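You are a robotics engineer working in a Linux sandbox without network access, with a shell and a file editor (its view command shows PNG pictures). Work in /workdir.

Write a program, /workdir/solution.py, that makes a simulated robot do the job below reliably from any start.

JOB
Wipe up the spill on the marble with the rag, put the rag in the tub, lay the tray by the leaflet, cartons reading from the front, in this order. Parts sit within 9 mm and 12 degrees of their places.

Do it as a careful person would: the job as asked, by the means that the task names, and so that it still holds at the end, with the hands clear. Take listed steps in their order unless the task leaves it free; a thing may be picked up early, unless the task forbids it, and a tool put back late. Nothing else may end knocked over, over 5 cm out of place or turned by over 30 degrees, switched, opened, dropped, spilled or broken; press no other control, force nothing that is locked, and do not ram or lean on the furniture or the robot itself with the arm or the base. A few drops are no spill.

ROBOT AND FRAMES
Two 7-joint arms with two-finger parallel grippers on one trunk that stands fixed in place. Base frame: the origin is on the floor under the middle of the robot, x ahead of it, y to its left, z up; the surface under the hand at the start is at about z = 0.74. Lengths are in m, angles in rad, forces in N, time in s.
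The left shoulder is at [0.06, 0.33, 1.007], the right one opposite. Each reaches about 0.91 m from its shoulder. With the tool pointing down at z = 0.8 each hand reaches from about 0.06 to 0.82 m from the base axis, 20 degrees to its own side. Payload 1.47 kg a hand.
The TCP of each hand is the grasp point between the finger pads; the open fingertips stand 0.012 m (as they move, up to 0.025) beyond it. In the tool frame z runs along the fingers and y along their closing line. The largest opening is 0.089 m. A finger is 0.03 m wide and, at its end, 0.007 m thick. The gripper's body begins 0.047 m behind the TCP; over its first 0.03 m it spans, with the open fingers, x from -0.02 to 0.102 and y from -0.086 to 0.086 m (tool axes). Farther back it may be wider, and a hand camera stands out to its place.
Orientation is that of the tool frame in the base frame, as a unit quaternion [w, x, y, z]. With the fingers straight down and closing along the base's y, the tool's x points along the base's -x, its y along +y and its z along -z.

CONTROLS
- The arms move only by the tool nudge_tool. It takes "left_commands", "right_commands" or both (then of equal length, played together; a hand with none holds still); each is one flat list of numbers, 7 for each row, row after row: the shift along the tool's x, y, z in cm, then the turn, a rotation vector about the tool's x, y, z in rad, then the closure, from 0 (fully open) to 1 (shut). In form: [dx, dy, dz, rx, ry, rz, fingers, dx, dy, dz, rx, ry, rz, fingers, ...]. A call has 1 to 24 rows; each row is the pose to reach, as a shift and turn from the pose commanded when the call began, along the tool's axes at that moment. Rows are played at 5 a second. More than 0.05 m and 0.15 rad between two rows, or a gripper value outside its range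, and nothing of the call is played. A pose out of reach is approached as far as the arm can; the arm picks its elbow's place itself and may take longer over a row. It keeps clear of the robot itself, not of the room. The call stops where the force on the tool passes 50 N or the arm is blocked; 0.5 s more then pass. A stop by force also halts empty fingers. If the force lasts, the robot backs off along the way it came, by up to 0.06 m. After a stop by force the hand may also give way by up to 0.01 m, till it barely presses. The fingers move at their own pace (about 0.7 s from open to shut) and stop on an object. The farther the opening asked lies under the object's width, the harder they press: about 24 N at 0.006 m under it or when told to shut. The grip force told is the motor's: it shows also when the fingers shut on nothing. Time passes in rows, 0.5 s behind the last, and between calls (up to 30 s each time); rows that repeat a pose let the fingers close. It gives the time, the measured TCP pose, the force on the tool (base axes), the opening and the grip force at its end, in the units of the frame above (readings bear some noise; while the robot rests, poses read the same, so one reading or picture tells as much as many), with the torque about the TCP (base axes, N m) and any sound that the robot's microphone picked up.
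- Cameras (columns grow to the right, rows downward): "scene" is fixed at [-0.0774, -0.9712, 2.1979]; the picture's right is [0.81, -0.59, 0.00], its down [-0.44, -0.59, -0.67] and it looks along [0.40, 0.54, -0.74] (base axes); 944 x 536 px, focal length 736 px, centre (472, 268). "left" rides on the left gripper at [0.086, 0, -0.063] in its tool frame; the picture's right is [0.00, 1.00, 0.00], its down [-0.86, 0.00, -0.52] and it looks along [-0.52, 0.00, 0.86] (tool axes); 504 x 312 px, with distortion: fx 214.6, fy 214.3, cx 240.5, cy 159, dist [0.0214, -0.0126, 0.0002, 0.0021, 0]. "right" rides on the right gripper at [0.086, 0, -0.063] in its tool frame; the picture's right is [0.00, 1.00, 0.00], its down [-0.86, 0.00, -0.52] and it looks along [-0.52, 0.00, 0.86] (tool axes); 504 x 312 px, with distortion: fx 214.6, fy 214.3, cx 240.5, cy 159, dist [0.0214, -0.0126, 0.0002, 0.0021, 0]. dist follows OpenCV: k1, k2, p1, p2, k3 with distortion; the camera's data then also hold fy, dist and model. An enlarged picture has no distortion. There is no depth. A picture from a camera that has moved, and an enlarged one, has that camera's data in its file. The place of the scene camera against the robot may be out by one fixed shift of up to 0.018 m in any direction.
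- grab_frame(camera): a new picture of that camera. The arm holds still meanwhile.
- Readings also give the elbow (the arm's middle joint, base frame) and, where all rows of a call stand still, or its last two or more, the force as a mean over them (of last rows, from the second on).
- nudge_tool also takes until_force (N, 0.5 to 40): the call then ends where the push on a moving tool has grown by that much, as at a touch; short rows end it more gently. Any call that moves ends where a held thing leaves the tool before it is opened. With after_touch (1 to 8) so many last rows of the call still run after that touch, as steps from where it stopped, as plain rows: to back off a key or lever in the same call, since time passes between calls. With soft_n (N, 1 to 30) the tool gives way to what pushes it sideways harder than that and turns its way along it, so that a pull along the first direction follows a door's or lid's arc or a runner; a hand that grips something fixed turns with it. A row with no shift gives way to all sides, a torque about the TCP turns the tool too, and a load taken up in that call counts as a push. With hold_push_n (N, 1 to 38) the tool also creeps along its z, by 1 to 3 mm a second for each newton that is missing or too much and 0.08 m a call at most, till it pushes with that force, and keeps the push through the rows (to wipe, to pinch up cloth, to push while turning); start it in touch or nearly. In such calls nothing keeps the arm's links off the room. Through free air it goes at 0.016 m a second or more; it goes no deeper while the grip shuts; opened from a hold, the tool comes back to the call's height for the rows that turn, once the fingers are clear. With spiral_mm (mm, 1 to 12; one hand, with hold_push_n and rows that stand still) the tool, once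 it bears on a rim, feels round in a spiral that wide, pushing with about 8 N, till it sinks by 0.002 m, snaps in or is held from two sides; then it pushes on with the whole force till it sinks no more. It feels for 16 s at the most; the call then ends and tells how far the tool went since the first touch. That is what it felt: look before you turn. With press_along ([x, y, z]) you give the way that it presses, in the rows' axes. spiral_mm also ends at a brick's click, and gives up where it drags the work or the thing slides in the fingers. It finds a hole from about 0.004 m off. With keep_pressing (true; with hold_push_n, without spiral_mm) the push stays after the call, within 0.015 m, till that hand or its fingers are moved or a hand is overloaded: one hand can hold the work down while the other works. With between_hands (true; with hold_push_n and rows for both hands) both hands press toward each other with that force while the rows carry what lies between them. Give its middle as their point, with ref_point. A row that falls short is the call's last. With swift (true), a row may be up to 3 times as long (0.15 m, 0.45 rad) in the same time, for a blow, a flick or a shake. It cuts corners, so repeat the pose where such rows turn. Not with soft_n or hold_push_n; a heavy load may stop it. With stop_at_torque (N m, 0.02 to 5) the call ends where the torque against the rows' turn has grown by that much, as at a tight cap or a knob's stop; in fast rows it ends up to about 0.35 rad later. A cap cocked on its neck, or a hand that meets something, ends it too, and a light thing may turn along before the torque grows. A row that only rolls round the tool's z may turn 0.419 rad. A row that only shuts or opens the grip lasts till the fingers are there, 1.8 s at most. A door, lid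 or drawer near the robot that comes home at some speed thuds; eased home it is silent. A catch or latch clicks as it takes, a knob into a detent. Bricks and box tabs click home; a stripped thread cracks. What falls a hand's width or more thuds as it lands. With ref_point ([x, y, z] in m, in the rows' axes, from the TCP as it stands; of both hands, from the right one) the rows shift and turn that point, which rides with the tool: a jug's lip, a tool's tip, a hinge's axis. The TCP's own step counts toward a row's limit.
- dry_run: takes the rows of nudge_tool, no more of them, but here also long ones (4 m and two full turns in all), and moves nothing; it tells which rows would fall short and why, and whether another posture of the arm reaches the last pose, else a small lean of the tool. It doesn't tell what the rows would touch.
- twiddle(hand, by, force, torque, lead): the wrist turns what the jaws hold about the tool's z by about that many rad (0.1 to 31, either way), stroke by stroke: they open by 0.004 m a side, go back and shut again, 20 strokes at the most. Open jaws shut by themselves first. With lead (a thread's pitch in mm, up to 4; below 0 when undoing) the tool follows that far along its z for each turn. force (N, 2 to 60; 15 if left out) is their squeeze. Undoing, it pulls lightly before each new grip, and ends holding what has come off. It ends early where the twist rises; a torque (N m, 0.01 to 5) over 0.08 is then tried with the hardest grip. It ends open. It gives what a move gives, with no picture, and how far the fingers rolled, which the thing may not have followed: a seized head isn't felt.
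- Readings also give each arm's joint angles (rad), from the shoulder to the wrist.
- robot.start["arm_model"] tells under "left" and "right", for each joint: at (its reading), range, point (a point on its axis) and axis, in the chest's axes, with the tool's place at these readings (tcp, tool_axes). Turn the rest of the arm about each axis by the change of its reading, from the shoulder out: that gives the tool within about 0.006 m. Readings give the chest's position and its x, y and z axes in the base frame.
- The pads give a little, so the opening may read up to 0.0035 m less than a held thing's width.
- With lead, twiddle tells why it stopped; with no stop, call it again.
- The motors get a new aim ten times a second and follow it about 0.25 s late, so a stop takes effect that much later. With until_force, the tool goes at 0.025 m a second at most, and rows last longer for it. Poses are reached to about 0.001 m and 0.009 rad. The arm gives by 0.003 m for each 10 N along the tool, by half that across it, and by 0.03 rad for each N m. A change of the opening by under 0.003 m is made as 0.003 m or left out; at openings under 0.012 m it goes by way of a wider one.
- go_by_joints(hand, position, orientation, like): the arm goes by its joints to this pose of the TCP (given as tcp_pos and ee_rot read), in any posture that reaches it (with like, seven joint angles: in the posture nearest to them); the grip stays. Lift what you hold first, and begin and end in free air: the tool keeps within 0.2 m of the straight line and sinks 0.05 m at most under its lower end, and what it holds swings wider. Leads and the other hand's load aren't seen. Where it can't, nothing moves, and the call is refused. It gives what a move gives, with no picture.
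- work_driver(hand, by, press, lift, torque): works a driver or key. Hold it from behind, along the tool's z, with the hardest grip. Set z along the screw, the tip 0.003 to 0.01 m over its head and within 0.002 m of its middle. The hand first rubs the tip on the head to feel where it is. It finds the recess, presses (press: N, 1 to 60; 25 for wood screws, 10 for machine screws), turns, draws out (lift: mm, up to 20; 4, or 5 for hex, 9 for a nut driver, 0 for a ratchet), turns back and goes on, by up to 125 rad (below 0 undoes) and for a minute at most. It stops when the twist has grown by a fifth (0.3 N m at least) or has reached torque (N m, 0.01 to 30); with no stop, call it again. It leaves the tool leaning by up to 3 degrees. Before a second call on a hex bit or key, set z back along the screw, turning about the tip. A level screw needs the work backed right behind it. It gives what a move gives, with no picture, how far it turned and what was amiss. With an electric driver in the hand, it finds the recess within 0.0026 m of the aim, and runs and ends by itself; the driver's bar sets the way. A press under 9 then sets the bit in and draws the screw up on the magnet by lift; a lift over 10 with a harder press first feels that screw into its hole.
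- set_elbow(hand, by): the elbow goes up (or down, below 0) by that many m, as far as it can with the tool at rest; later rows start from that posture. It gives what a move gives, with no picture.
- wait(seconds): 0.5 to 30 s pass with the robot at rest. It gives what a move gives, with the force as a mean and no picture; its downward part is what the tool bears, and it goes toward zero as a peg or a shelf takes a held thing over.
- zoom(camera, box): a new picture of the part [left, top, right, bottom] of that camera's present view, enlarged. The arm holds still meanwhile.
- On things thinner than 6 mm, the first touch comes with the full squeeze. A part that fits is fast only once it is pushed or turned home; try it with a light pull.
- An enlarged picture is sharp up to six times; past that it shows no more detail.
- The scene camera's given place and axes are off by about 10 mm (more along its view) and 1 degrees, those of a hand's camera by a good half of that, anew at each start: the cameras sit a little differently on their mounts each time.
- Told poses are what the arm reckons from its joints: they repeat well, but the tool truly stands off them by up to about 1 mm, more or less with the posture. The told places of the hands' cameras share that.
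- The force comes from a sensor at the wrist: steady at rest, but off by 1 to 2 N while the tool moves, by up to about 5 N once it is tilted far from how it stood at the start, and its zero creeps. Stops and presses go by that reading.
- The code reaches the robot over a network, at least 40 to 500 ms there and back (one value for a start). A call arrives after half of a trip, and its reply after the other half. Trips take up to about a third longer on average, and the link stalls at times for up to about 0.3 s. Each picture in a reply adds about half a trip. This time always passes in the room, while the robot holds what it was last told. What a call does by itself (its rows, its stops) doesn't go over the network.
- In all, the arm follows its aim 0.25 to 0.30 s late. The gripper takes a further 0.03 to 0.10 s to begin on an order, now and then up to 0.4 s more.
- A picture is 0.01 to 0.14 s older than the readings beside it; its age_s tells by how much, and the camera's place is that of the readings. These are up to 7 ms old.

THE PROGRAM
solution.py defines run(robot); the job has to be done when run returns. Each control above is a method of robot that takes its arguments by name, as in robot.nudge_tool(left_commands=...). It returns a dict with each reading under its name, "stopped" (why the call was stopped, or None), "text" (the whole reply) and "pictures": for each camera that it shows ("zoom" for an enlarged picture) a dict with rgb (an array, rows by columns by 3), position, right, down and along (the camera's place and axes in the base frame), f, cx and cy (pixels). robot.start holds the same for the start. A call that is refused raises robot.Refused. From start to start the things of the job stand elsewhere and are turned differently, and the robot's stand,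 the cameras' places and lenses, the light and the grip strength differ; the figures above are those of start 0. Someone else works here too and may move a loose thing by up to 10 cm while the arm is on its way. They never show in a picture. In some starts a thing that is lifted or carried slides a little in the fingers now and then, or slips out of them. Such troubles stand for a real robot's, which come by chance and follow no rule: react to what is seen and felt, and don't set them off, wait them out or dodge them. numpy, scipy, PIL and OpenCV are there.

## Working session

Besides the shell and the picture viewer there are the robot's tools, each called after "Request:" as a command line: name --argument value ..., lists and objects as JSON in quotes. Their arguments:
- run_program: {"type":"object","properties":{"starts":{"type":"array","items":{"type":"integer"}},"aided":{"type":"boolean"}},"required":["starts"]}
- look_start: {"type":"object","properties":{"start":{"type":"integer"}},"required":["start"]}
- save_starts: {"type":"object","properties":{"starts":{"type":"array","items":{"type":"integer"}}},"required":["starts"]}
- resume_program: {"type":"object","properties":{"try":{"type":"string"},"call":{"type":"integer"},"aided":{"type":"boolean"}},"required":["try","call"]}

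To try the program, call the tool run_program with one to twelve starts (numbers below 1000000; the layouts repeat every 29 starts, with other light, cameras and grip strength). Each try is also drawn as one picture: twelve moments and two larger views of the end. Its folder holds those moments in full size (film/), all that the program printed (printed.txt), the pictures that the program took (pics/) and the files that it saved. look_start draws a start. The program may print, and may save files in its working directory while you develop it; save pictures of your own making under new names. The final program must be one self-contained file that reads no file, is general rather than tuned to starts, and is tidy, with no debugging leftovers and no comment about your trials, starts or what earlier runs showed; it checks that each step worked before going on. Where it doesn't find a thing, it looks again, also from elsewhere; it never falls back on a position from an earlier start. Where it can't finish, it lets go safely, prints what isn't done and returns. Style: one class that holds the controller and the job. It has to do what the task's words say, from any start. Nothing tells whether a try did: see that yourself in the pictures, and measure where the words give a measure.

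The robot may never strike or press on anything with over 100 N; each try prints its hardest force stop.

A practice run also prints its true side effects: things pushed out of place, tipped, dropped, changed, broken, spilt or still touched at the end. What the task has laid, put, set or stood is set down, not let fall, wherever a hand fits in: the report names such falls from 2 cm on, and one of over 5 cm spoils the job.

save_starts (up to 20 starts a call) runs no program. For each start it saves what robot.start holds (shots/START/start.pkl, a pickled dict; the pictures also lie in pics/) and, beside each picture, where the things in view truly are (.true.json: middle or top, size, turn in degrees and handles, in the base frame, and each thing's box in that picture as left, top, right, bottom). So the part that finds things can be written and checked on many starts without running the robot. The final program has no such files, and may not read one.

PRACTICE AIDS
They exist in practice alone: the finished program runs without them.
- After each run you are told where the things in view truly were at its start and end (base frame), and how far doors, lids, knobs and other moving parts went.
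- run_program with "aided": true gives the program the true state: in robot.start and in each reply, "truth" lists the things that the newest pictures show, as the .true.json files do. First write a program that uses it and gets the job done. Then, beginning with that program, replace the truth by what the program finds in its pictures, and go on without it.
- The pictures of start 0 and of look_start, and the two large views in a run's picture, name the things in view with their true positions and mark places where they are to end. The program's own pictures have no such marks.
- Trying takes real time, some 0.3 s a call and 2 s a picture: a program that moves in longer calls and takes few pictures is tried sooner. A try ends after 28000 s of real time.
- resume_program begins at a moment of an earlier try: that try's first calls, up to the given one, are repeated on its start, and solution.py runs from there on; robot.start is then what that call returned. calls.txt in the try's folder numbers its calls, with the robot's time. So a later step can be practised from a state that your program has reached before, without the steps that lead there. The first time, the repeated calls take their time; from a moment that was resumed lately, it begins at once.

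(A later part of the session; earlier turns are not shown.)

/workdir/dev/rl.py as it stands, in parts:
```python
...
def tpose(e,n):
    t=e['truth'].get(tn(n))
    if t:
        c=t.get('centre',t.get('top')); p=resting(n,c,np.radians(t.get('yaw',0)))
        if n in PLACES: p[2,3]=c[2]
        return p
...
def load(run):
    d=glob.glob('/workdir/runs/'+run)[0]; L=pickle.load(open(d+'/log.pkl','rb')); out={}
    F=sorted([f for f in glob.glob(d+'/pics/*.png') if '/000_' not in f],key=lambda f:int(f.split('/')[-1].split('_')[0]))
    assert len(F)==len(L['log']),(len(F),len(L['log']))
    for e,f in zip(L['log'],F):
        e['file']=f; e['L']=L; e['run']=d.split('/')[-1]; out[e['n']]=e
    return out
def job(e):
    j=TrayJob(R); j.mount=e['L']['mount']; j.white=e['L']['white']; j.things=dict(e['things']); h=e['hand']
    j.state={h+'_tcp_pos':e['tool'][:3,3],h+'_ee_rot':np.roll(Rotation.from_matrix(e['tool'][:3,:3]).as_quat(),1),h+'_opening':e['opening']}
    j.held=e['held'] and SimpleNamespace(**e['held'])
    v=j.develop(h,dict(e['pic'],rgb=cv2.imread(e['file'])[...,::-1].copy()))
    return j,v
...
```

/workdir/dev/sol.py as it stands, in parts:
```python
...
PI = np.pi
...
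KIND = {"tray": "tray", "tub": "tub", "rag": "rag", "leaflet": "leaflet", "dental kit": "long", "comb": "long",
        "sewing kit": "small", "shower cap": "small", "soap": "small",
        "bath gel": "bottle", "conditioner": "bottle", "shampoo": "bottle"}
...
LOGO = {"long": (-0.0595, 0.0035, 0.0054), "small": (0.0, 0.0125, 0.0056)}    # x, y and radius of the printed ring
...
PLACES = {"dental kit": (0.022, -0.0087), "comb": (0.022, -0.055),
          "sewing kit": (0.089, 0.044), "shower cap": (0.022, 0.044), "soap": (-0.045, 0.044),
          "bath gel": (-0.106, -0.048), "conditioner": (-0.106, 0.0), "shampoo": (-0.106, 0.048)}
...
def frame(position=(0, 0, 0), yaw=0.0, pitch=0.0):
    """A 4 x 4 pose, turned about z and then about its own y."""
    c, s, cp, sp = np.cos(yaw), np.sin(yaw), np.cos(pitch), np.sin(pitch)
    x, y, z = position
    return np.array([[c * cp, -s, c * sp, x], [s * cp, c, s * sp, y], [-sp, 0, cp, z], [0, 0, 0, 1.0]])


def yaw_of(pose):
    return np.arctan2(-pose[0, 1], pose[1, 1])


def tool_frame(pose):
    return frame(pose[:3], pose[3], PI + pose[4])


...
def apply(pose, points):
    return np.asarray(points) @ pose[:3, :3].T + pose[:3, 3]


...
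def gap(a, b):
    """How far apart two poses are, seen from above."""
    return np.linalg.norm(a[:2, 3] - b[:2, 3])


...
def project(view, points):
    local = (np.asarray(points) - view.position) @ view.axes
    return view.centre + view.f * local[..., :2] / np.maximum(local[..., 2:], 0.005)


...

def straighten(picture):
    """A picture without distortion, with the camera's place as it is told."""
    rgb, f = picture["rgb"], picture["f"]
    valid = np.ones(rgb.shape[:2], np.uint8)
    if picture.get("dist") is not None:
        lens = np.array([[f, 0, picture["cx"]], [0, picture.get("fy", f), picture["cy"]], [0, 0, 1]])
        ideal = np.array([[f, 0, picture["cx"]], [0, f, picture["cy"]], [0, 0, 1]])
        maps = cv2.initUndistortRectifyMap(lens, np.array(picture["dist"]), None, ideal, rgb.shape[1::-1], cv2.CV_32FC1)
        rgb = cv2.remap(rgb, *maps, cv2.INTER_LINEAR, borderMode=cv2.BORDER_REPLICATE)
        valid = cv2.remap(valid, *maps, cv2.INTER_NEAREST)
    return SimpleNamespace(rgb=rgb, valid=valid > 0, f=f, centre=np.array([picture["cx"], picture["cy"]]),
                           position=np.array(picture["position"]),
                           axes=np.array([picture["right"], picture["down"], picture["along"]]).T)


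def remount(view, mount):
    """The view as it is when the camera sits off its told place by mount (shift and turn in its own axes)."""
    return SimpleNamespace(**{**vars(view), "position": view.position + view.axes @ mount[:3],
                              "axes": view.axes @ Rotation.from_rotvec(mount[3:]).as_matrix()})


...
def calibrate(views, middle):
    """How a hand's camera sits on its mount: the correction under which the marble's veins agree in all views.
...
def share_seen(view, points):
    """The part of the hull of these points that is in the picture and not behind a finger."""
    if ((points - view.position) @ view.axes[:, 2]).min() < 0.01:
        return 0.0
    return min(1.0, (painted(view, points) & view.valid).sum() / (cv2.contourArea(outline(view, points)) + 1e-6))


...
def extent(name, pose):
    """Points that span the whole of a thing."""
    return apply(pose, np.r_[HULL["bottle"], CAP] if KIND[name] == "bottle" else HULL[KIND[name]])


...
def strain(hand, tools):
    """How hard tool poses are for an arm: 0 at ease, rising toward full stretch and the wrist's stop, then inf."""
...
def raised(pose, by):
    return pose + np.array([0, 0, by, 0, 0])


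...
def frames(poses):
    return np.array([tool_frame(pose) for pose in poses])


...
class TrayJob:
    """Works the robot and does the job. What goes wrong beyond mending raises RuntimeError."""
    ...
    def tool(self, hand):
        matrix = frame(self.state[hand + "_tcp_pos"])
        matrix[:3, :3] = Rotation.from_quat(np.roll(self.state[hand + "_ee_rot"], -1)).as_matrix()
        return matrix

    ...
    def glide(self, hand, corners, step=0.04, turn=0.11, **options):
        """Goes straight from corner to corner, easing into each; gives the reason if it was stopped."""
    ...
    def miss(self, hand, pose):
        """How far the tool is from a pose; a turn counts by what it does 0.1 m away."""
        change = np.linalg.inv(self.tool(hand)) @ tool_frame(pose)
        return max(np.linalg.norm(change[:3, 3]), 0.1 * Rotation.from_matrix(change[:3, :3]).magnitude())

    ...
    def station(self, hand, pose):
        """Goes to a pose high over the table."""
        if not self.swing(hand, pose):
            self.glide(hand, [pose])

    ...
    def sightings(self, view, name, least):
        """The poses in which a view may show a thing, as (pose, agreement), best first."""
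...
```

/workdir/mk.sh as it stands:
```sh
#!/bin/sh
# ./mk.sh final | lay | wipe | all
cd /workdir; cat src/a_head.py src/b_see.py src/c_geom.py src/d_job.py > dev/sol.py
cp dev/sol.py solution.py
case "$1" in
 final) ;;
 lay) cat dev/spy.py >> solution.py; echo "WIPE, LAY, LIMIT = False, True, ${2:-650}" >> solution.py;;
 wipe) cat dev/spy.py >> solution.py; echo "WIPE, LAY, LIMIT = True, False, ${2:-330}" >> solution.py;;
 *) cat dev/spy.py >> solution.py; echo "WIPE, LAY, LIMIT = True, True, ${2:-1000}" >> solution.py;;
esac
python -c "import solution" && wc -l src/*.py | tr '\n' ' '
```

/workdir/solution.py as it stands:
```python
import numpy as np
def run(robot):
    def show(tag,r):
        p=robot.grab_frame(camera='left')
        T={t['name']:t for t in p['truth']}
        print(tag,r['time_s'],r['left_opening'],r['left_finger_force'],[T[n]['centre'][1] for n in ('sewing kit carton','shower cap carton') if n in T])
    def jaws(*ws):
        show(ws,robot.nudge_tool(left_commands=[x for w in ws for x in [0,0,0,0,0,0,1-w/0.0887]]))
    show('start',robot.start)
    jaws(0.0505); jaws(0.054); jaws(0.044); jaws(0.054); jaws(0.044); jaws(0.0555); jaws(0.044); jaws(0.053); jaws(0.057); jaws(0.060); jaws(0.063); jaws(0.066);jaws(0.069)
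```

```bash
cd /workdir && grep -E 'locate (left|right) tray|camera' runs/013_start*/spy.txt | sed -E 's/runs.013_start//; s/spy.txt//' | tr -s ' ' | cut -c1-110; grep -h -E 'locate' runs/013_start*/spy.txt | grep -v NO | python -c "
import sys,re,numpy as np,collections
D=collections.defaultdict(list)
for l in sys.stdin:
    m=re.search(r'locate (\w+) ([a-z ]+) at \[(.*?)\] err \[(.*?)\] (\S+)',l)
    if m: D[m[2]].append([*map(float,m[4].split()),float(m[5])])
for k,v in D.items(): v=np.array(v); print(k,len(v),np.median(v,0),np.percentile(abs(v),90,axis=0).round(1))
"
```

```text
0/:[11 22s r25] camera left 5 [ -2.2 1.1 -12.2 -7.1 -7.2 8.1] [137. 137. 128.]
0/:[12 22s r28] locate left tray at [0.6 0.097] err [ 1.1 -0. ] 0.1 tilt 0
0/:[31 59s r58] camera right 5 [-1.8 0.8 5.2 1.5 -7. -5.8] [156. 139. 122.]
0/:[43 81s r78] locate left tray at [0.601 0.095] err [ 2.3 -2.1] -0.1 tilt 0
0/:[279 503s r438] locate left tray at [0.601 0.095] err [ 2.2 -1.8] 0.1 tilt 0
1/:[11 18s r17] camera left 5 [ 0.4 4.6 5.1 -4.9 -1.7 -5.4] [133. 134. 132.]
1/:[12 18s r19] locate left tray at [0.617 0.201] err [ 0.1 -0.5] -0.4 tilt 0
1/:[31 43s r40] camera right 5 [ 1.1 4.1 3.4 1.9 -8.3 3.6] [141. 142. 145.]
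1/:[43 58s r57] locate left tray at [0.618 0.2 ] err [ 0.6 -1.7] -0.0 tilt 0
1/:[259 335s r315] locate left tray at [0.615 0.201] err [-0.2 -1.4] -0.2 tilt 0
14/:[11 22s r24] camera left 5 [ -1. -3.2 -15. 3.7 0.8 -1.6] [149. 155. 156.]
14/:[12 22s r27] locate left tray at [0.664 0.105] err [ 1.3 -0. ] 0.2 tilt 0
14/:[31 58s r55] camera right 5 [ 4.4 -4.3 1. -11.4 -3.7 -2.6] [170. 177. 178.]
14/:[41 76s r71] locate left tray at [0.665 0.104] err [ 1.6 -1.1] 0.2 tilt 0
14/:[45 89s r79] locate right tray at [0.665 0.103] err [ 2.4 -1.6] 0.1 tilt 0
14/:[57 114s r97] locate right tray at [0.654 0.089] err [ 3.4 -1.4] -0.2 tilt 0
21/:[11 19s r19] camera left 5 [-1. -3.1 17. -0.5 -0.2 -0.6] [146. 145. 140.]
21/:[12 19s r21] locate left tray at [0.64 0.095] err [-0.4 0.2] -0.2 tilt 0
21/:[31 48s r47] camera right 5 [ -0.5 1.9 -3.7 -10.6 7.1 -5.7] [146. 151. 151.]
21/:[40 61s r61] locate left tray at [0.64 0.095] err [0. 0.3] -0.3 tilt 0
21/:[256 370s r344] locate left tray at [0.64 0.095] err [-0. 0.1] -0.3 tilt 0
8/:[11 21s r18] camera left 5 [-2.6 1.3 16.5 15.7 1.7 -4.1] [118. 121. 118.]
8/:[11 21s r18] locate left tray NO
8/:[29 53s r44] camera right 5 [ 1.7 3.8 13.1 -5. -2.9 5. ] [138. 144. 144.]
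8/:[29 53s r44] locate right tray NO
8/:[37 69s r57] locate left tray at [0.56 0.081] err [-0.2 -0.9] 0.1 tilt 0
8/:[39 72s r60] locate left tray at [0.56 0.081] err [-0. -0.7] 0.0 tilt 0
8/:[43 83s r69] locate right tray at [0.559 0.08 ] err [-0.5 -1.5] -0.2 tilt 0
8/:[55 110s r90] locate right tray at [0.562 0.061] err [ 0.1 -1. ] -0.4 tilt 0
8/:[278 474s r402] locate left tray at [0.562 0.061] err [-0.2 -1.1] 0.0 tilt 0
9/:[11 20s r21] camera left 5 [-1.1 -5. 2.9 1.1 7.5 -7.9] [140. 132. 119.]
9/:[12 20s r23] locate left tray at [0.541 0.134] err [-1.3 -0.4] 0.2 tilt 0
9/:[31 52s r51] camera right 5 [ 2.9 -1.4 -3.5 4.3 -10.3 3.9] [131. 129. 121.]
9/:[42 73s r69] locate left tray at [0.54 0.133] err [-1.9 -1. ] 0.2 tilt 0
9/:[45 78s r74] locate left tray NO
9/:[57 103s r92] locate left tray at [0.54 0.132] err [-2.2 -0.8] -0.3 tilt 0
9/:[276 469s r405] locate left tray at [0.54 0.133] err [-1.6 -0.2] -0.3 tilt 0
tray 22 [ 0.   -0.95 -0.05] [2.3 1.7 0.3]
sewing kit 26 [-0.35 -0.6  -0.05] [1.2 1.5 0.6]
shower cap 34 [-0.3  -0.65  0.  ] [1.4 1.3 0.5]
soap 31 [-0.1 -0.5  0.1] [1.4 1.6 0.6]
bath gel 29 [-0.6 -0.6  0. ] [1.3 1.9 0. ]
conditioner 29 [-0.5 -0.4  0. ] [1.4 1.8 0. ]
shampoo 47 [-0.6 -0.7  0. ] [11.4  1.7  0. ]
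tub 6 [ 0.6  -0.85  0.05] [1.5 1.5 0.2]
rag 6 [-0.65 -0.6   0.  ] [2.  1.4 0. ]
comb 31 [-0.3 -0.4 -0.1] [1.1 1.3 0.4]
dental kit 26 [ 0.   -0.4   0.15] [1.2 1.2 0.4]
```

```bash
cd /workdir && cat > tmp/half.py <<'E'
import sys; sys.path.insert(0,'/workdir/dev')
from rl import *
import sol
from multiprocessing import Pool
def one(a):
    run,off=a
    E=load(run); L=next(iter(E.values()))['L']
    for e in E.values(): e['pic']=dict(e['pic'],cx=e['pic']['cx']-off,cy=e['pic']['cy']-off)
    for h,y in (('left',0.25),('right',-0.2)):
        L['mount'][h]=np.zeros(6)
        V=[job(e)[1] for e in E.values() if e['hand']==h and 'set_up_camera' in e['where']]
        L['mount'][h]=calibrate(V,(0.5,y))[0]
    out=[]; ns=sorted(E)
    for n in ns:
        e=E[n]
        if e['where'][-1]!='zoom' or n<38: continue
        j,v=job(e)
        for name in ['tray']+list(PLACES):
            t=tpose(e,name)
            if t is None or np.linalg.norm(project(v,t[:3,3])-np.array(v.rgb.shape[1::-1])/2)>40 or share_seen(v,extent(name,t))<0.8: continue
            s=j.sightings(v,name,0.84)
            if s and gap(s[0][0],t)<0.007:
                d=(s[0][0]-t)[:3,3]; 
                r=v.axes[:,0]; r=r[:2]/np.linalg.norm(r[:2])
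                out.append((name=='tray',d[:2]@r*1000,d[:2]@(r[1],-r[0])*1000))
    return np.array(out)
R_=['013_start%d'%s for s in (0,1,8,9,14,21)]
for off in (0,0.5):
    with Pool(2) as p: O=p.map(one,[(r,off) for r in R_])
    print(off)
    for r,o in zip(R_,O): print(r,len(o),o[o[:,0]==0,1:].mean(0).round(1),o[o[:,0]==0,1:].std(0).round(1),'tray',o[o[:,0]==1,1:].mean(0).round(1))
E
time python tmp/half.py
```

```text
0
013_start0 32 [ 0.8 -0.3] [0.5 0.7] tray [nan nan]
013_start1 35 [1.3 0. ] [0.4 0.5] tray [ 1.5 -0.5]
013_start8 32 [0.3 0.3] [0.5 0.4] tray [nan nan]
013_start9 36 [0.6 0.9] [0.5 0.5] tray [nan nan]
013_start14 34 [0.9 0.5] [0.6 0.9] tray [nan nan]
013_start21 33 [-0.2  0.4] [0.4 0.5] tray [0.5 0.9]
0.5
013_start0 32 [ 0.2 -0.9] [0.6 0.7] tray [nan nan]
013_start1 35 [ 0.6 -0.5] [0.4 0.5] tray [ 1.2 -0.7]
013_start8 33 [-0.3 -0.2] [0.4 0.4] tray [nan nan]
013_start9 36 [-0.   0.4] [0.5 0.5] tray [nan nan]
013_start14 41 [ 0.3 -0.1] [0.5 0.9] tray [ 1.6 -1.2]
013_start21 33 [-0.8 -0.1] [0.4 0.4] tray [0.  0.5]/workdir/tmp/half.py:31: RuntimeWarning: Mean of empty slice.
  for r,o in zip(R_,O): print(r,len(o),o[o[:,0]==0,1:].mean(0).round(1),o[o[:,0]==0,1:].std(0).round(1),'tray',o[o[:,0]==1,1:].mean(0).round(1))
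numpy/_core/_methods.py:136: RuntimeWarning: invalid value encountered in divide
  ret = um.true_divide(

real	0m42.121s
user	1m21.581s
sys	0m0.752s
```

```bash
cd /workdir && sed -i 's/def straighten(picture):/def straighten(picture):/' src/a_head.py && python - <<'E'
s=open('/workdir/src/a_head.py').read()
old=s[s.index('def straighten'):s.index('def remount')]
new='''def straighten(picture):
    """A picture without distortion, with the camera's place as it is told."""
    rgb, f, cx, cy = picture["rgb"], picture["f"], picture["cx"] - 0.5, picture["cy"] - 0.5
    valid = np.ones(rgb.shape[:2], np.uint8)
    if picture.get("dist") is not None:
        lens, ideal = (np.array([[f, 0, cx], [0, fy, cy], [0, 0, 1]]) for fy in (picture.get("fy", f), f))
        maps = cv2.initUndistortRectifyMap(lens, np.array(picture["dist"]), None, ideal, rgb.shape[1::-1], cv2.CV_32FC1)
        rgb = cv2.remap(rgb, *maps, cv2.INTER_LINEAR, borderMode=cv2.BORDER_REPLICATE)
        valid = cv2.remap(valid, *maps, cv2.INTER_NEAREST)
    return SimpleNamespace(rgb=rgb, valid=valid > 0, f=f, centre=np.array([cx, cy]), position=np.array(picture["position"]),
                           axes=np.array([picture["right"], picture["down"], picture["along"]]).T)


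'''
open('/workdir/src/a_head.py','w').write(s.replace(old,new))
E
./mk.sh final; cat > dev/e8.py <<'E'

def run(robot):
    j=TrayJob(robot)
    j.station('right',np.array([0.38,-0.48,1.06,PI,0.0]))
    h='left'
    def dry(poses):
        inv=np.linalg.inv(j.tool(h)); rows=[]
        for p in poses:
            c=inv@tool_frame(p); rows+=[*c[:3,3]*100,*Rotation.from_matrix(c[:3,:3]).as_rotvec(),0]
        r=robot.dry_run(left_commands=[float(x) for x in rows]); print({k:v for k,v in r.items() if k not in('pictures',) and not k.startswith(('left','right','chest'))})
    j.station(h,np.array([0.45,0.25,1.05,PI,0.0]))
    dry([np.array([0.55,0.25,0.95,PI,0.0])])
    dry([np.array([0.55,0.25,0.95,PI,0.0]),np.array([1.2,0.25,0.95,PI,0.0]),np.array([0.55,0.25,0.95,PI,0.0])])
    dry([np.array([0.55,0.25,0.95,PI+k,0.0]) for k in (0,1,2,3,3.6)])
    for yaw in (0,0.4,0.8,1.2,1.6,2.0,2.4,-0.8,-1.6,-2.4):
        a=np.array([0.5,0.15,0.93,PI-0.39+yaw,-0.47]); b=np.array([0.5,0.15,0.93,PI-0.39+yaw,1.1])
        j.station(h,np.array([0.45,0.25,1.05,PI,0.0])); j.glide(h,[a]); qa=j.state['left_joint angles']; ma=j.miss(h,a)
        s=j.glide(h,[b]); print(yaw,qa,'%.3f'%ma,'->',j.state['left_joint angles'],'%.3f'%j.miss(h,b),s,strain(h,frames([a,b])).round(1),j.state['left_elbow'])
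        j.glide(h,[raised(a,0.1)*(1,1,1,1,0)]); print('    back',j.state['left_joint angles'])
E
cat dev/sol.py dev/e8.py > solution.py
```

```text
  240 src/a_head.py   289 src/b_see.py   195 src/c_geom.py   761 src/d_job.py  1485 total 
```

Request:
run_program --starts '[1]' --aided true

```text
start 1: the program ran to its end; ended at 142 s after 46 calls; force stops 0; side effects: none; picture: runs/016_start1/film.png
truly, at the start (base frame, m): rag middle [0.558, -0.202, 0.751], its own corners [[0.521, -0.137, 0.743], [0.513, -0.154, 0.745], [0.494, -0.154, 0.743], [0.511, -0.141, 0.758]], 30% lying open; tub top [0.728, -0.25, 0.744], turned -90.0 degrees; guest tray middle [0.617, 0.202, 0.748], turned -87.0 degrees; dental kit carton middle [0.44, 0.47, 0.749], turned -119.0 degrees; comb carton middle [0.572, 0.536, 0.749], turned -62.0 degrees; soap carton middle [0.754, 0.559, 0.749], turned 164.0 degrees; shower cap carton middle [0.674, 0.414, 0.749], turned -93.0 degrees; sewing kit carton middle [0.757, 0.433, 0.749], turned -111.0 degrees; shampoo bottle middle [0.77, 0.229, 0.769], turned 53.0 degrees; conditioner bottle middle [0.756, 0.037, 0.769], turned 91.0 degrees; bath gel bottle middle [0.723, -0.004, 0.769], turned 18.0 degrees; tub middle [0.728, -0.25, 0.76], turned -90.0 degrees
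truly, at the end (base frame, m): rag middle [0.558, -0.202, 0.751], its own corners [[0.521, -0.137, 0.743], [0.513, -0.154, 0.745], [0.494, -0.154, 0.743], [0.511, -0.141, 0.758]], 30% lying open; tub top [0.728, -0.25, 0.744], turned -90.0 degrees; guest tray middle [0.617, 0.202, 0.748], turned -87.0 degrees; dental kit carton middle [0.44, 0.47, 0.749], turned -119.0 degrees; comb carton middle [0.572, 0.536, 0.749], turned -62.0 degrees; soap carton middle [0.754, 0.559, 0.749], turned 164.0 degrees; shower cap carton middle [0.674, 0.414, 0.749], turned -93.0 degrees; sewing kit carton middle [0.757, 0.433, 0.749], turned -111.0 degrees; shampoo bottle middle [0.77, 0.229, 0.769], turned 53.0 degrees; conditioner bottle middle [0.756, 0.037, 0.769], turned 91.0 degrees; bath gel bottle middle [0.723, -0.004, 0.769], turned 18.0 degrees
, 0.798]}, {'name': 'conditioner bottle', 'centre': [0.756, 0.037, 0.769], 'size': [0.023, 0.023, 0.058], 'yaw': 91.0, 'tilt': 0, 'foot_top_z': [0.74, 0.798]}, {'name': 'bath gel bottle', 'centre': [0.723, -0.004, 0.769], 'size': [0.023, 0.023, 0.058], 'yaw': 18.0, 'tilt': 0, 'foot_top_z': [0.74, 0.798]}]}
0 [0.309, 0.457, 0.101, 1.518, -0.033, 1.646, 0.026] 0.001 -> [0.492, 0.089, -0.113, 2.859, -0.016, -0.913, 0.012] 0.001 None [0. 0.] [0.1311, 0.298, 1.2941]
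    back [0.218, -0.01, 0.171, 1.873, 0.0, 1.281, 0.003]
0.4 [0.244, 0.421, 0.082, 1.576, 0.117, 1.593, 0.314] 0.002 -> [-0.005, -0.199, 0.496, 2.594, -2.185, 0.475, 2.566] 0.001 None [0. 0.] [0.047, 0.3051, 1.3031]
    back [0.414, -0.016, -0.024, 1.88, -0.002, 1.274, 0.405]
0.8 [0.208, 0.349, 0.049, 1.691, 0.265, 1.485, 0.593] 0.001 -> [0.358, -0.058, 0.353, 2.501, -1.573, 0.911, 2.344] 0.000 None [0. 0.] [0.0842, 0.302, 1.3021]
    back [0.384, -0.017, 0.003, 1.881, 0.002, 1.272, 0.801]
1.2 [0.182, 0.239, 0.024, 1.866, 0.403, 1.319, 0.855] 0.001 -> [0.597, 0.166, 0.236, 2.229, -1.223, 1.304, 2.361] 0.001 None [0.  0.1] [0.1351, 0.2639, 1.2879]
    back [0.377, -0.007, 0.014, 1.868, -0.003, 1.283, 1.201]
1.6 [0.171, 0.113, 0.021, 2.051, 0.511, 1.122, 1.143] 0.000 -> [0.688, 0.403, 0.15, 1.88, -0.965, 1.611, 2.417] 0.000 None [0.1 0.2] [0.1811, 0.221, 1.256]
    back [0.347, -0.014, 0.04, 1.876, 0.002, 1.276, 1.595]
2.0 [0.192, -0.01, 0.028, 2.232, 0.604, 0.883, 1.443] 0.001 -> [0.688, 0.641, 0.087, 1.487, -0.747, 1.899, 2.496] 0.001 None [0.3 0.3] [0.2251, 0.1892, 1.2101]
    back [0.321, -0.014, 0.068, 1.876, -0.002, 1.278, 1.997]
2.4 [0.208, -0.106, 0.077, 2.382, 0.627, 0.635, 1.824] 0.000 -> [0.59, 0.913, 0.112, 1.012, -0.585, 2.22, 2.62] 0.001 None [0.7 1.1] [0.2761, 0.178, 1.1449]
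    back [0.223, -0.01, 0.164, 1.871, 0.002, 1.285, 2.389]
-0.8 [0.401, 0.353, 0.15, 1.689, -0.323, 1.503, -0.545] 0.001 -> [0.183, -0.049, -0.129, 2.496, 1.569, 0.939, -2.344] 0.001 None [0. 0.] [0.0981, 0.3301, 1.3019]
    back [0.175, -0.012, 0.211, 1.871, 0.005, 1.279, -0.81]
-1.6 [0.407, 0.119, 0.188, 2.046, -0.538, 1.134, -1.122] 0.001 -> [-0.094, 0.401, 0.063, 1.883, 0.906, 1.559, -2.391] 0.001 None [0.1 0.2] [0.2221, 0.3419, 1.2561]
    back [0.206, -0.012, 0.182, 1.873, 0.0, 1.281, -1.602]
-2.4 [0.391, -0.108, 0.099, 2.382, -0.599, 0.634, -1.85] 0.001 -> [0.101, 0.906, 0.047, 1.025, 0.504, 2.183, -2.573] 0.001 None [0.7 1.1] [0.3211, 0.3011, 1.146]
    back [0.358, -0.012, 0.031, 1.871, 0.0, 1.283, -2.398]
```

```bash
cd /workdir && head -3 runs/016_start1/printed.txt | sed -E "s/'truth'.*//" | cut -c1-1200
```

```text
{'stopped': None, 'text': 'every row is in reach', 'every row is in reach': '', 
{'stopped': None, 'text': 'left hand would fall short: row 2, 3 (row 2: the arm is stretched; short by 0.448 m and 0.0 rad; another posture of the arm reaches the last pose)', 
{'stopped': None, 'text': 'every row is in reach', 'every row is in reach': '', 
```

```bash
cd /workdir && cat > tmp/pg.py <<'E'
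import sys; sys.path.insert(0,'/workdir/dev')
from rl import *
from multiprocessing import Pool
def one(run):
    E=load(run); out=[]; L=next(iter(E.values()))['L']
    for h,y in (('left',0.25),('right',-0.2)):
        L['mount'][h]=np.zeros(6)
        V=[job(e)[1] for e in E.values() if e['hand']==h and 'set_up_camera' in e['where']]
        L['mount'][h]=calibrate(V,(0.5,y))[0]
    for n,e in E.items():
        if e['where'][-2:]==['pick','snap']:
            j,v=job(e); tip=apply(e['tool'],(0,0,0.02))
            name=min(PLACES,key=lambda k:np.linalg.norm(j.things[k][:2,3]-tip[:2]))
            if np.linalg.norm(j.things[name][:2,3]-tip[:2])>0.05: continue
            t=tpose(e,name); k=j.things[name]
            f=sight_carton if KIND[name] in LOGO else match_bottle
            row=[]
            for sh in ((0,0),(0.003,0.002),(0.015,0),(-0.04,0)):
                p,a=f(v,name,k@frame((*sh,0))); d=(np.linalg.inv(frame((0,0,0),yaw_of(e['tool'])))@(p-t))[:2,3]*1000
                row.append('%.2f(%.0f,%.0f)'%(a,*d))
            out.append('%s %d %s %s z%.2f moved %.0f: %s'%(run[9:],n,KIND[name],name[:4],tip[2],gap(t,k)*1000,' '.join(row)))
    return out
with Pool(2) as p: O=sum(p.map(one,['013_start%d'%s for s in (0,1,8,9,21)]),[])
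print('\n'.join(sorted(O,key=lambda l:(l.split()[2],l.split()[4]))))
E
time python tmp/pg.py
```

```text
0 235 bottle cond z0.81 moved 1: 0.97(0,1) 0.92(-0,1) 0.97(0,1) 0.45(24,1)
1 210 bottle cond z0.81 moved 2: 1.00(1,1) 1.00(1,0) 1.00(1,1) 0.39(25,2)
1 240 bottle sham z0.81 moved 1: 0.92(0,0) 0.92(1,-0) 0.92(0,0) 0.19(39,8)
8 207 bottle bath z0.81 moved 1: 0.98(0,0) 0.99(0,0) 0.99(0,0) 0.47(26,0)
8 232 bottle cond z0.81 moved 0: 0.98(0,-0) 0.97(0,-0) 0.98(-0,-0) 0.46(32,-0)
8 258 bottle sham z0.81 moved 2: 0.91(0,1) 0.87(1,1) 0.91(1,1) 0.39(24,1)
9 255 bottle sham z0.81 moved 2: 0.93(1,0) 0.88(0,-0) 0.92(0,-0) 0.00(28,36)
21 212 bottle cond z0.81 moved 1: 1.00(-0,-1) 1.00(0,-1) 1.00(0,-1) 0.00(23,36)
0 203 bottle bath z0.82 moved 1: 0.94(0,1) 0.94(0,1) 0.95(-0,1) 0.51(18,3)
0 260 bottle sham z0.82 moved 0: 0.91(-1,-1) 0.92(-1,-0) 0.90(-1,-1) 0.33(15,4)
1 183 bottle bath z0.82 moved 2: 1.00(0,1) 1.00(0,1) 1.00(1,1) 0.51(19,2)
9 200 bottle bath z0.82 moved 1: 0.98(0,0) 0.98(-0,0) 0.98(0,0) 0.53(21,2)
9 227 bottle cond z0.82 moved 2: 0.98(-1,1) 1.00(-1,2) 1.00(-1,1) 0.37(16,-1)
21 186 bottle bath z0.82 moved 1: 0.99(-1,-1) 0.98(-1,-2) 0.98(-1,-1) 0.12(40,6)
21 238 bottle sham z0.82 moved 1: 0.91(-0,-1) 0.91(-0,-2) 0.91(-0,-2) 0.40(16,2)
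0 199 bottle bath z0.86 moved 2: 1.00(-0,1) 1.00(-0,1) 1.00(-0,1) 0.47(19,2)
0 231 bottle cond z0.86 moved 1: 0.99(-0,1) 0.98(-0,1) 0.99(-0,1) 0.47(23,2)
0 256 bottle sham z0.86 moved 1: 0.96(-1,-1) 0.98(-1,-0) 0.94(-0,-0) 0.34(12,9)
1 178 bottle bath z0.86 moved 2: 1.00(-0,1) 1.00(0,2) 1.00(-0,1) 0.46(20,2)
1 206 bottle cond z0.86 moved 2: 1.00(1,1) 1.00(1,0) 1.00(1,1) 0.55(22,0)
1 234 bottle sham z0.86 moved 1: 0.98(1,-0) 0.98(0,0) 0.97(-0,-0) 0.10(47,9)
8 203 bottle bath z0.86 moved 1: 0.98(1,-0) 0.98(1,0) 0.98(1,-0) 0.54(24,0)
8 228 bottle cond z0.86 moved 0: 0.95(0,-1) 0.97(-0,-0) 0.94(0,-0) 0.54(22,0)
8 254 bottle sham z0.86 moved 1: 0.93(0,1) 0.96(-0,1) 0.96(-0,1) 0.47(23,-1)
9 196 bottle bath z0.86 moved 1: 1.00(-0,0) 1.00(-0,0) 1.00(0,0) 0.10(55,27)
9 223 bottle cond z0.86 moved 1: 1.00(-2,1) 1.00(-1,2) 1.00(-1,1) 0.33(16,0)
9 251 bottle sham z0.86 moved 2: 0.94(1,-1) 0.95(1,-0) 0.97(0,-0) 0.47(27,-0)
21 182 bottle bath z0.86 moved 1: 1.00(-1,-2) 1.00(-1,-1) 1.00(-1,-2) 0.10(48,7)
21 208 bottle cond z0.86 moved 0: 1.00(0,-1) 1.00(-0,-1) 1.00(-0,-1) 0.53(25,1)
21 234 bottle sham z0.86 moved 1: 1.00(-0,-1) 1.00(-0,-2) 1.00(-0,-2) 0.38(16,4)
0 52 long dent z0.77 moved 1: 1.00(1,-1) 1.00(1,-1) 1.00(2,-1) 1.00(2,-1)
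0 77 long comb z0.77 moved 1: 1.00(0,-0) 1.00(0,-0) 1.00(0,-0) 1.00(0,-0)
1 52 long dent z0.77 moved 1: 0.92(1,1) 1.00(1,1) 1.00(3,1) 1.00(3,1)
1 76 long comb z0.77 moved 2: 1.00(-0,-1) 1.00(1,-1) 1.00(1,-1) 1.00(1,-1)
8 65 long dent z0.77 moved 0: 1.00(-0,-0) 0.97(-0,-1) 0.97(-1,-1) 1.00(-1,-0)
8 90 long comb z0.77 moved 0: 1.00(-2,-0) 1.00(-1,-0) 1.00(-2,-0) 1.00(-2,-0)
9 65 long dent z0.77 moved 1: 1.00(-1,-1) 1.00(-1,-1) 1.00(-1,-1) 1.00(-1,-1)
9 89 long comb z0.77 moved 52: 0.00(-4,28) 0.00(-2,28) 0.00(-2,28) 0.00(12,28)
9 99 long comb z0.77 moved 1: 1.00(-2,-1) 1.00(-2,-1) 1.00(-2,-1) 1.00(-2,-1)
21 48 long dent z0.77 moved 0: 1.00(0,-1) 1.00(0,-0) 1.00(0,-0) 1.00(-0,-0)
21 73 long comb z0.77 moved 92: 0.00(-26,-30) 0.00(-26,-30) 0.00(-43,-30) 0.00(5,-30)
21 83 long comb z0.77 moved 1: 1.00(-1,-0) 1.00(-1,-0) 1.00(-1,-0) 1.00(-1,-0)
0 49 long dent z0.84 moved 2: 1.00(0,-1) 1.00(2,-1) 1.00(0,-1) 1.00(0,-1)
0 74 long comb z0.84 moved 2: 1.00(1,-1) 1.00(1,-1) 1.00(1,-1) 1.00(1,-1)
1 49 long dent z0.84 moved 1: 0.98(-1,1) 0.98(-0,1) 0.98(-0,1) 0.98(-1,1)
1 73 long comb z0.84 moved 2: 1.00(-1,-0) 1.00(-1,-1) 1.00(-1,-0) 1.00(-1,-0)
8 62 long dent z0.84 moved 0: 1.00(-1,-1) 1.00(-1,-1) 1.00(-1,-1) 1.00(-1,-1)
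8 87 long comb z0.84 moved 0: 1.00(-1,-0) 1.00(-1,-0) 1.00(-1,-0) 1.00(-1,-0)
9 62 long dent z0.84 moved 2: 0.93(-1,-1) 0.93(-1,-1) 0.93(-1,-1) 0.93(-1,-1)
9 86 long comb z0.84 moved 1: 1.00(-2,-0) 1.00(-2,-0) 1.00(-2,-0) 1.00(-2,-0)
9 96 long comb z0.84 moved 2: 1.00(-1,-1) 1.00(-1,-1) 1.00(-1,-1) 1.00(-1,-1)
21 45 long dent z0.84 moved 0: 0.98(1,-0) 0.93(1,-1) 0.98(0,-1) 0.98(1,-1)
21 70 long comb z0.84 moved 1: 1.00(-1,0) 1.00(-0,0) 1.00(-0,0) 1.00(-1,0)
21 80 long comb z0.84 moved 1: 1.00(-1,-0) 1.00(-1,-1) 1.00(-1,-0) 1.00(-1,-0)
0 104 small sewi z0.77 moved 2: 0.96(-1,1) 0.96(-1,1) 0.55(-0,15) 0.00(-1,-30)
0 129 small show z0.77 moved 1: 0.93(-1,0) 0.96(-1,0) 0.00(-1,20) 0.00(-1,-31)
0 155 small soap z0.77 moved 1: 1.00(-0,1) 1.00(-0,1) 0.64(-0,-7) 0.52(1,33)
0 177 small soap z0.77 moved 1: 1.00(1,-0) 1.00(2,-0) 0.64(1,6) 0.45(1,-33)
1 103 small sewi z0.77 moved 1: 1.00(-1,-0) 1.00(-1,-0) 0.54(-1,7) 0.48(-0,-32)
1 129 small show z0.77 moved 1: 1.00(-0,0) 1.00(-0,0) 0.68(-0,12) 0.55(-0,-31)
1 155 small soap z0.77 moved 1: 1.00(-1,1) 1.00(-1,1) 0.57(8,0) 0.00(-32,1)
8 115 small sewi z0.77 moved 0: 0.86(-0,-0) 0.89(-1,-0) 0.54(-1,6) 0.48(1,-32)
8 140 small show z0.77 moved 83: 0.00(74,8) 0.00(74,5) 0.00(57,5) 0.00(122,5)
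8 151 small show z0.77 moved 1: 1.00(0,-1) 1.00(0,-1) 0.54(-10,-1) 0.00(33,-3)
8 178 small soap z0.77 moved 0: 0.93(-0,-1) 0.93(0,-0) 0.50(-0,5) 0.00(-3,-35)
9 124 small sewi z0.77 moved 2: 1.00(-0,0) 1.00(0,0) 0.00(-0,11) 0.50(-1,-30)
9 149 small show z0.77 moved 2: 0.93(0,-1) 0.93(0,-1) 0.45(0,19) 0.00(-1,-32)
9 174 small soap z0.77 moved 2: 1.00(1,-0) 1.00(0,-0) 0.62(0,11) 0.50(-0,-31)
21 108 small sewi z0.77 moved 0: 1.00(-0,-1) 1.00(-0,-1) 0.61(-0,6) 0.45(-1,-33)
21 133 small show z0.77 moved 1: 1.00(-0,-1) 1.00(-1,-1) 0.64(-1,5) 0.45(-1,-32)
21 161 small soap z0.78 moved 0: 1.00(-1,-0) 1.00(-1,-0) 0.57(-1,7) 0.45(-4,-34)
0 100 small sewi z0.84 moved 2: 0.96(-0,1) 0.96(-1,1) 0.50(-0,7) 0.00(-5,-33)
0 125 small show z0.84 moved 1: 0.88(-0,1) 0.88(-0,1) 0.46(-1,7) 0.00(-3,-34)
0 151 small soap z0.84 moved 1: 1.00(-0,0) 1.00(0,0) 0.58(-0,-5) 0.00(1,33)
0 173 small soap z0.84 moved 1: 1.00(1,-1) 1.00(0,-1) 0.57(1,6) 0.00(-1,-35)
1 99 small sewi z0.84 moved 2: 1.00(-1,-0) 1.00(-1,-0) 0.67(-1,6) 0.00(-2,-33)
1 125 small show z0.84 moved 1: 0.96(-0,1) 0.96(-0,1) 0.50(-0,6) 0.43(-2,-30)
1 151 small soap z0.84 moved 2: 1.00(-1,1) 1.00(-1,0) 0.54(6,1) 0.00(-35,3)
8 111 small sewi z0.84 moved 0: 0.96(0,0) 0.96(-2,0) 0.58(0,6) 0.00(-1,-32)
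8 136 small show z0.84 moved 1: 1.00(-0,-0) 1.00(0,-0) 0.86(-5,0) 0.46(32,2)
8 147 small show z0.84 moved 1: 1.00(-0,-1) 1.00(-0,-1) 0.79(-6,-0) 0.46(32,-0)
8 174 small soap z0.84 moved 0: 1.00(-1,-1) 1.00(-1,-1) 0.54(-1,9) 0.00(-4,-34)
9 120 small sewi z0.84 moved 1: 0.82(1,-0) 0.89(0,-1) 0.00(1,6) 0.00(-2,-32)
9 145 small show z0.84 moved 2: 0.96(1,-1) 0.96(1,-1) 0.54(1,5) 0.00(-2,-36)
9 170 small soap z0.84 moved 2: 0.96(1,0) 1.00(1,0) 0.58(1,6) 0.00(-1,-34)
21 104 small sewi z0.84 moved 0: 1.00(-1,-1) 1.00(-1,-1) 0.67(-0,6) 0.00(1,-32)
21 129 small show z0.84 moved 1: 0.92(0,-1) 1.00(-1,-1) 0.58(0,6) 0.39(-0,-32)
21 157 small soap z0.84 moved 0: 1.00(-1,-0) 1.00(-1,-0) 0.58(-1,6) 0.00(0,-32)
real	0m14.567s
user	0m25.162s
sys	0m0.349s
```

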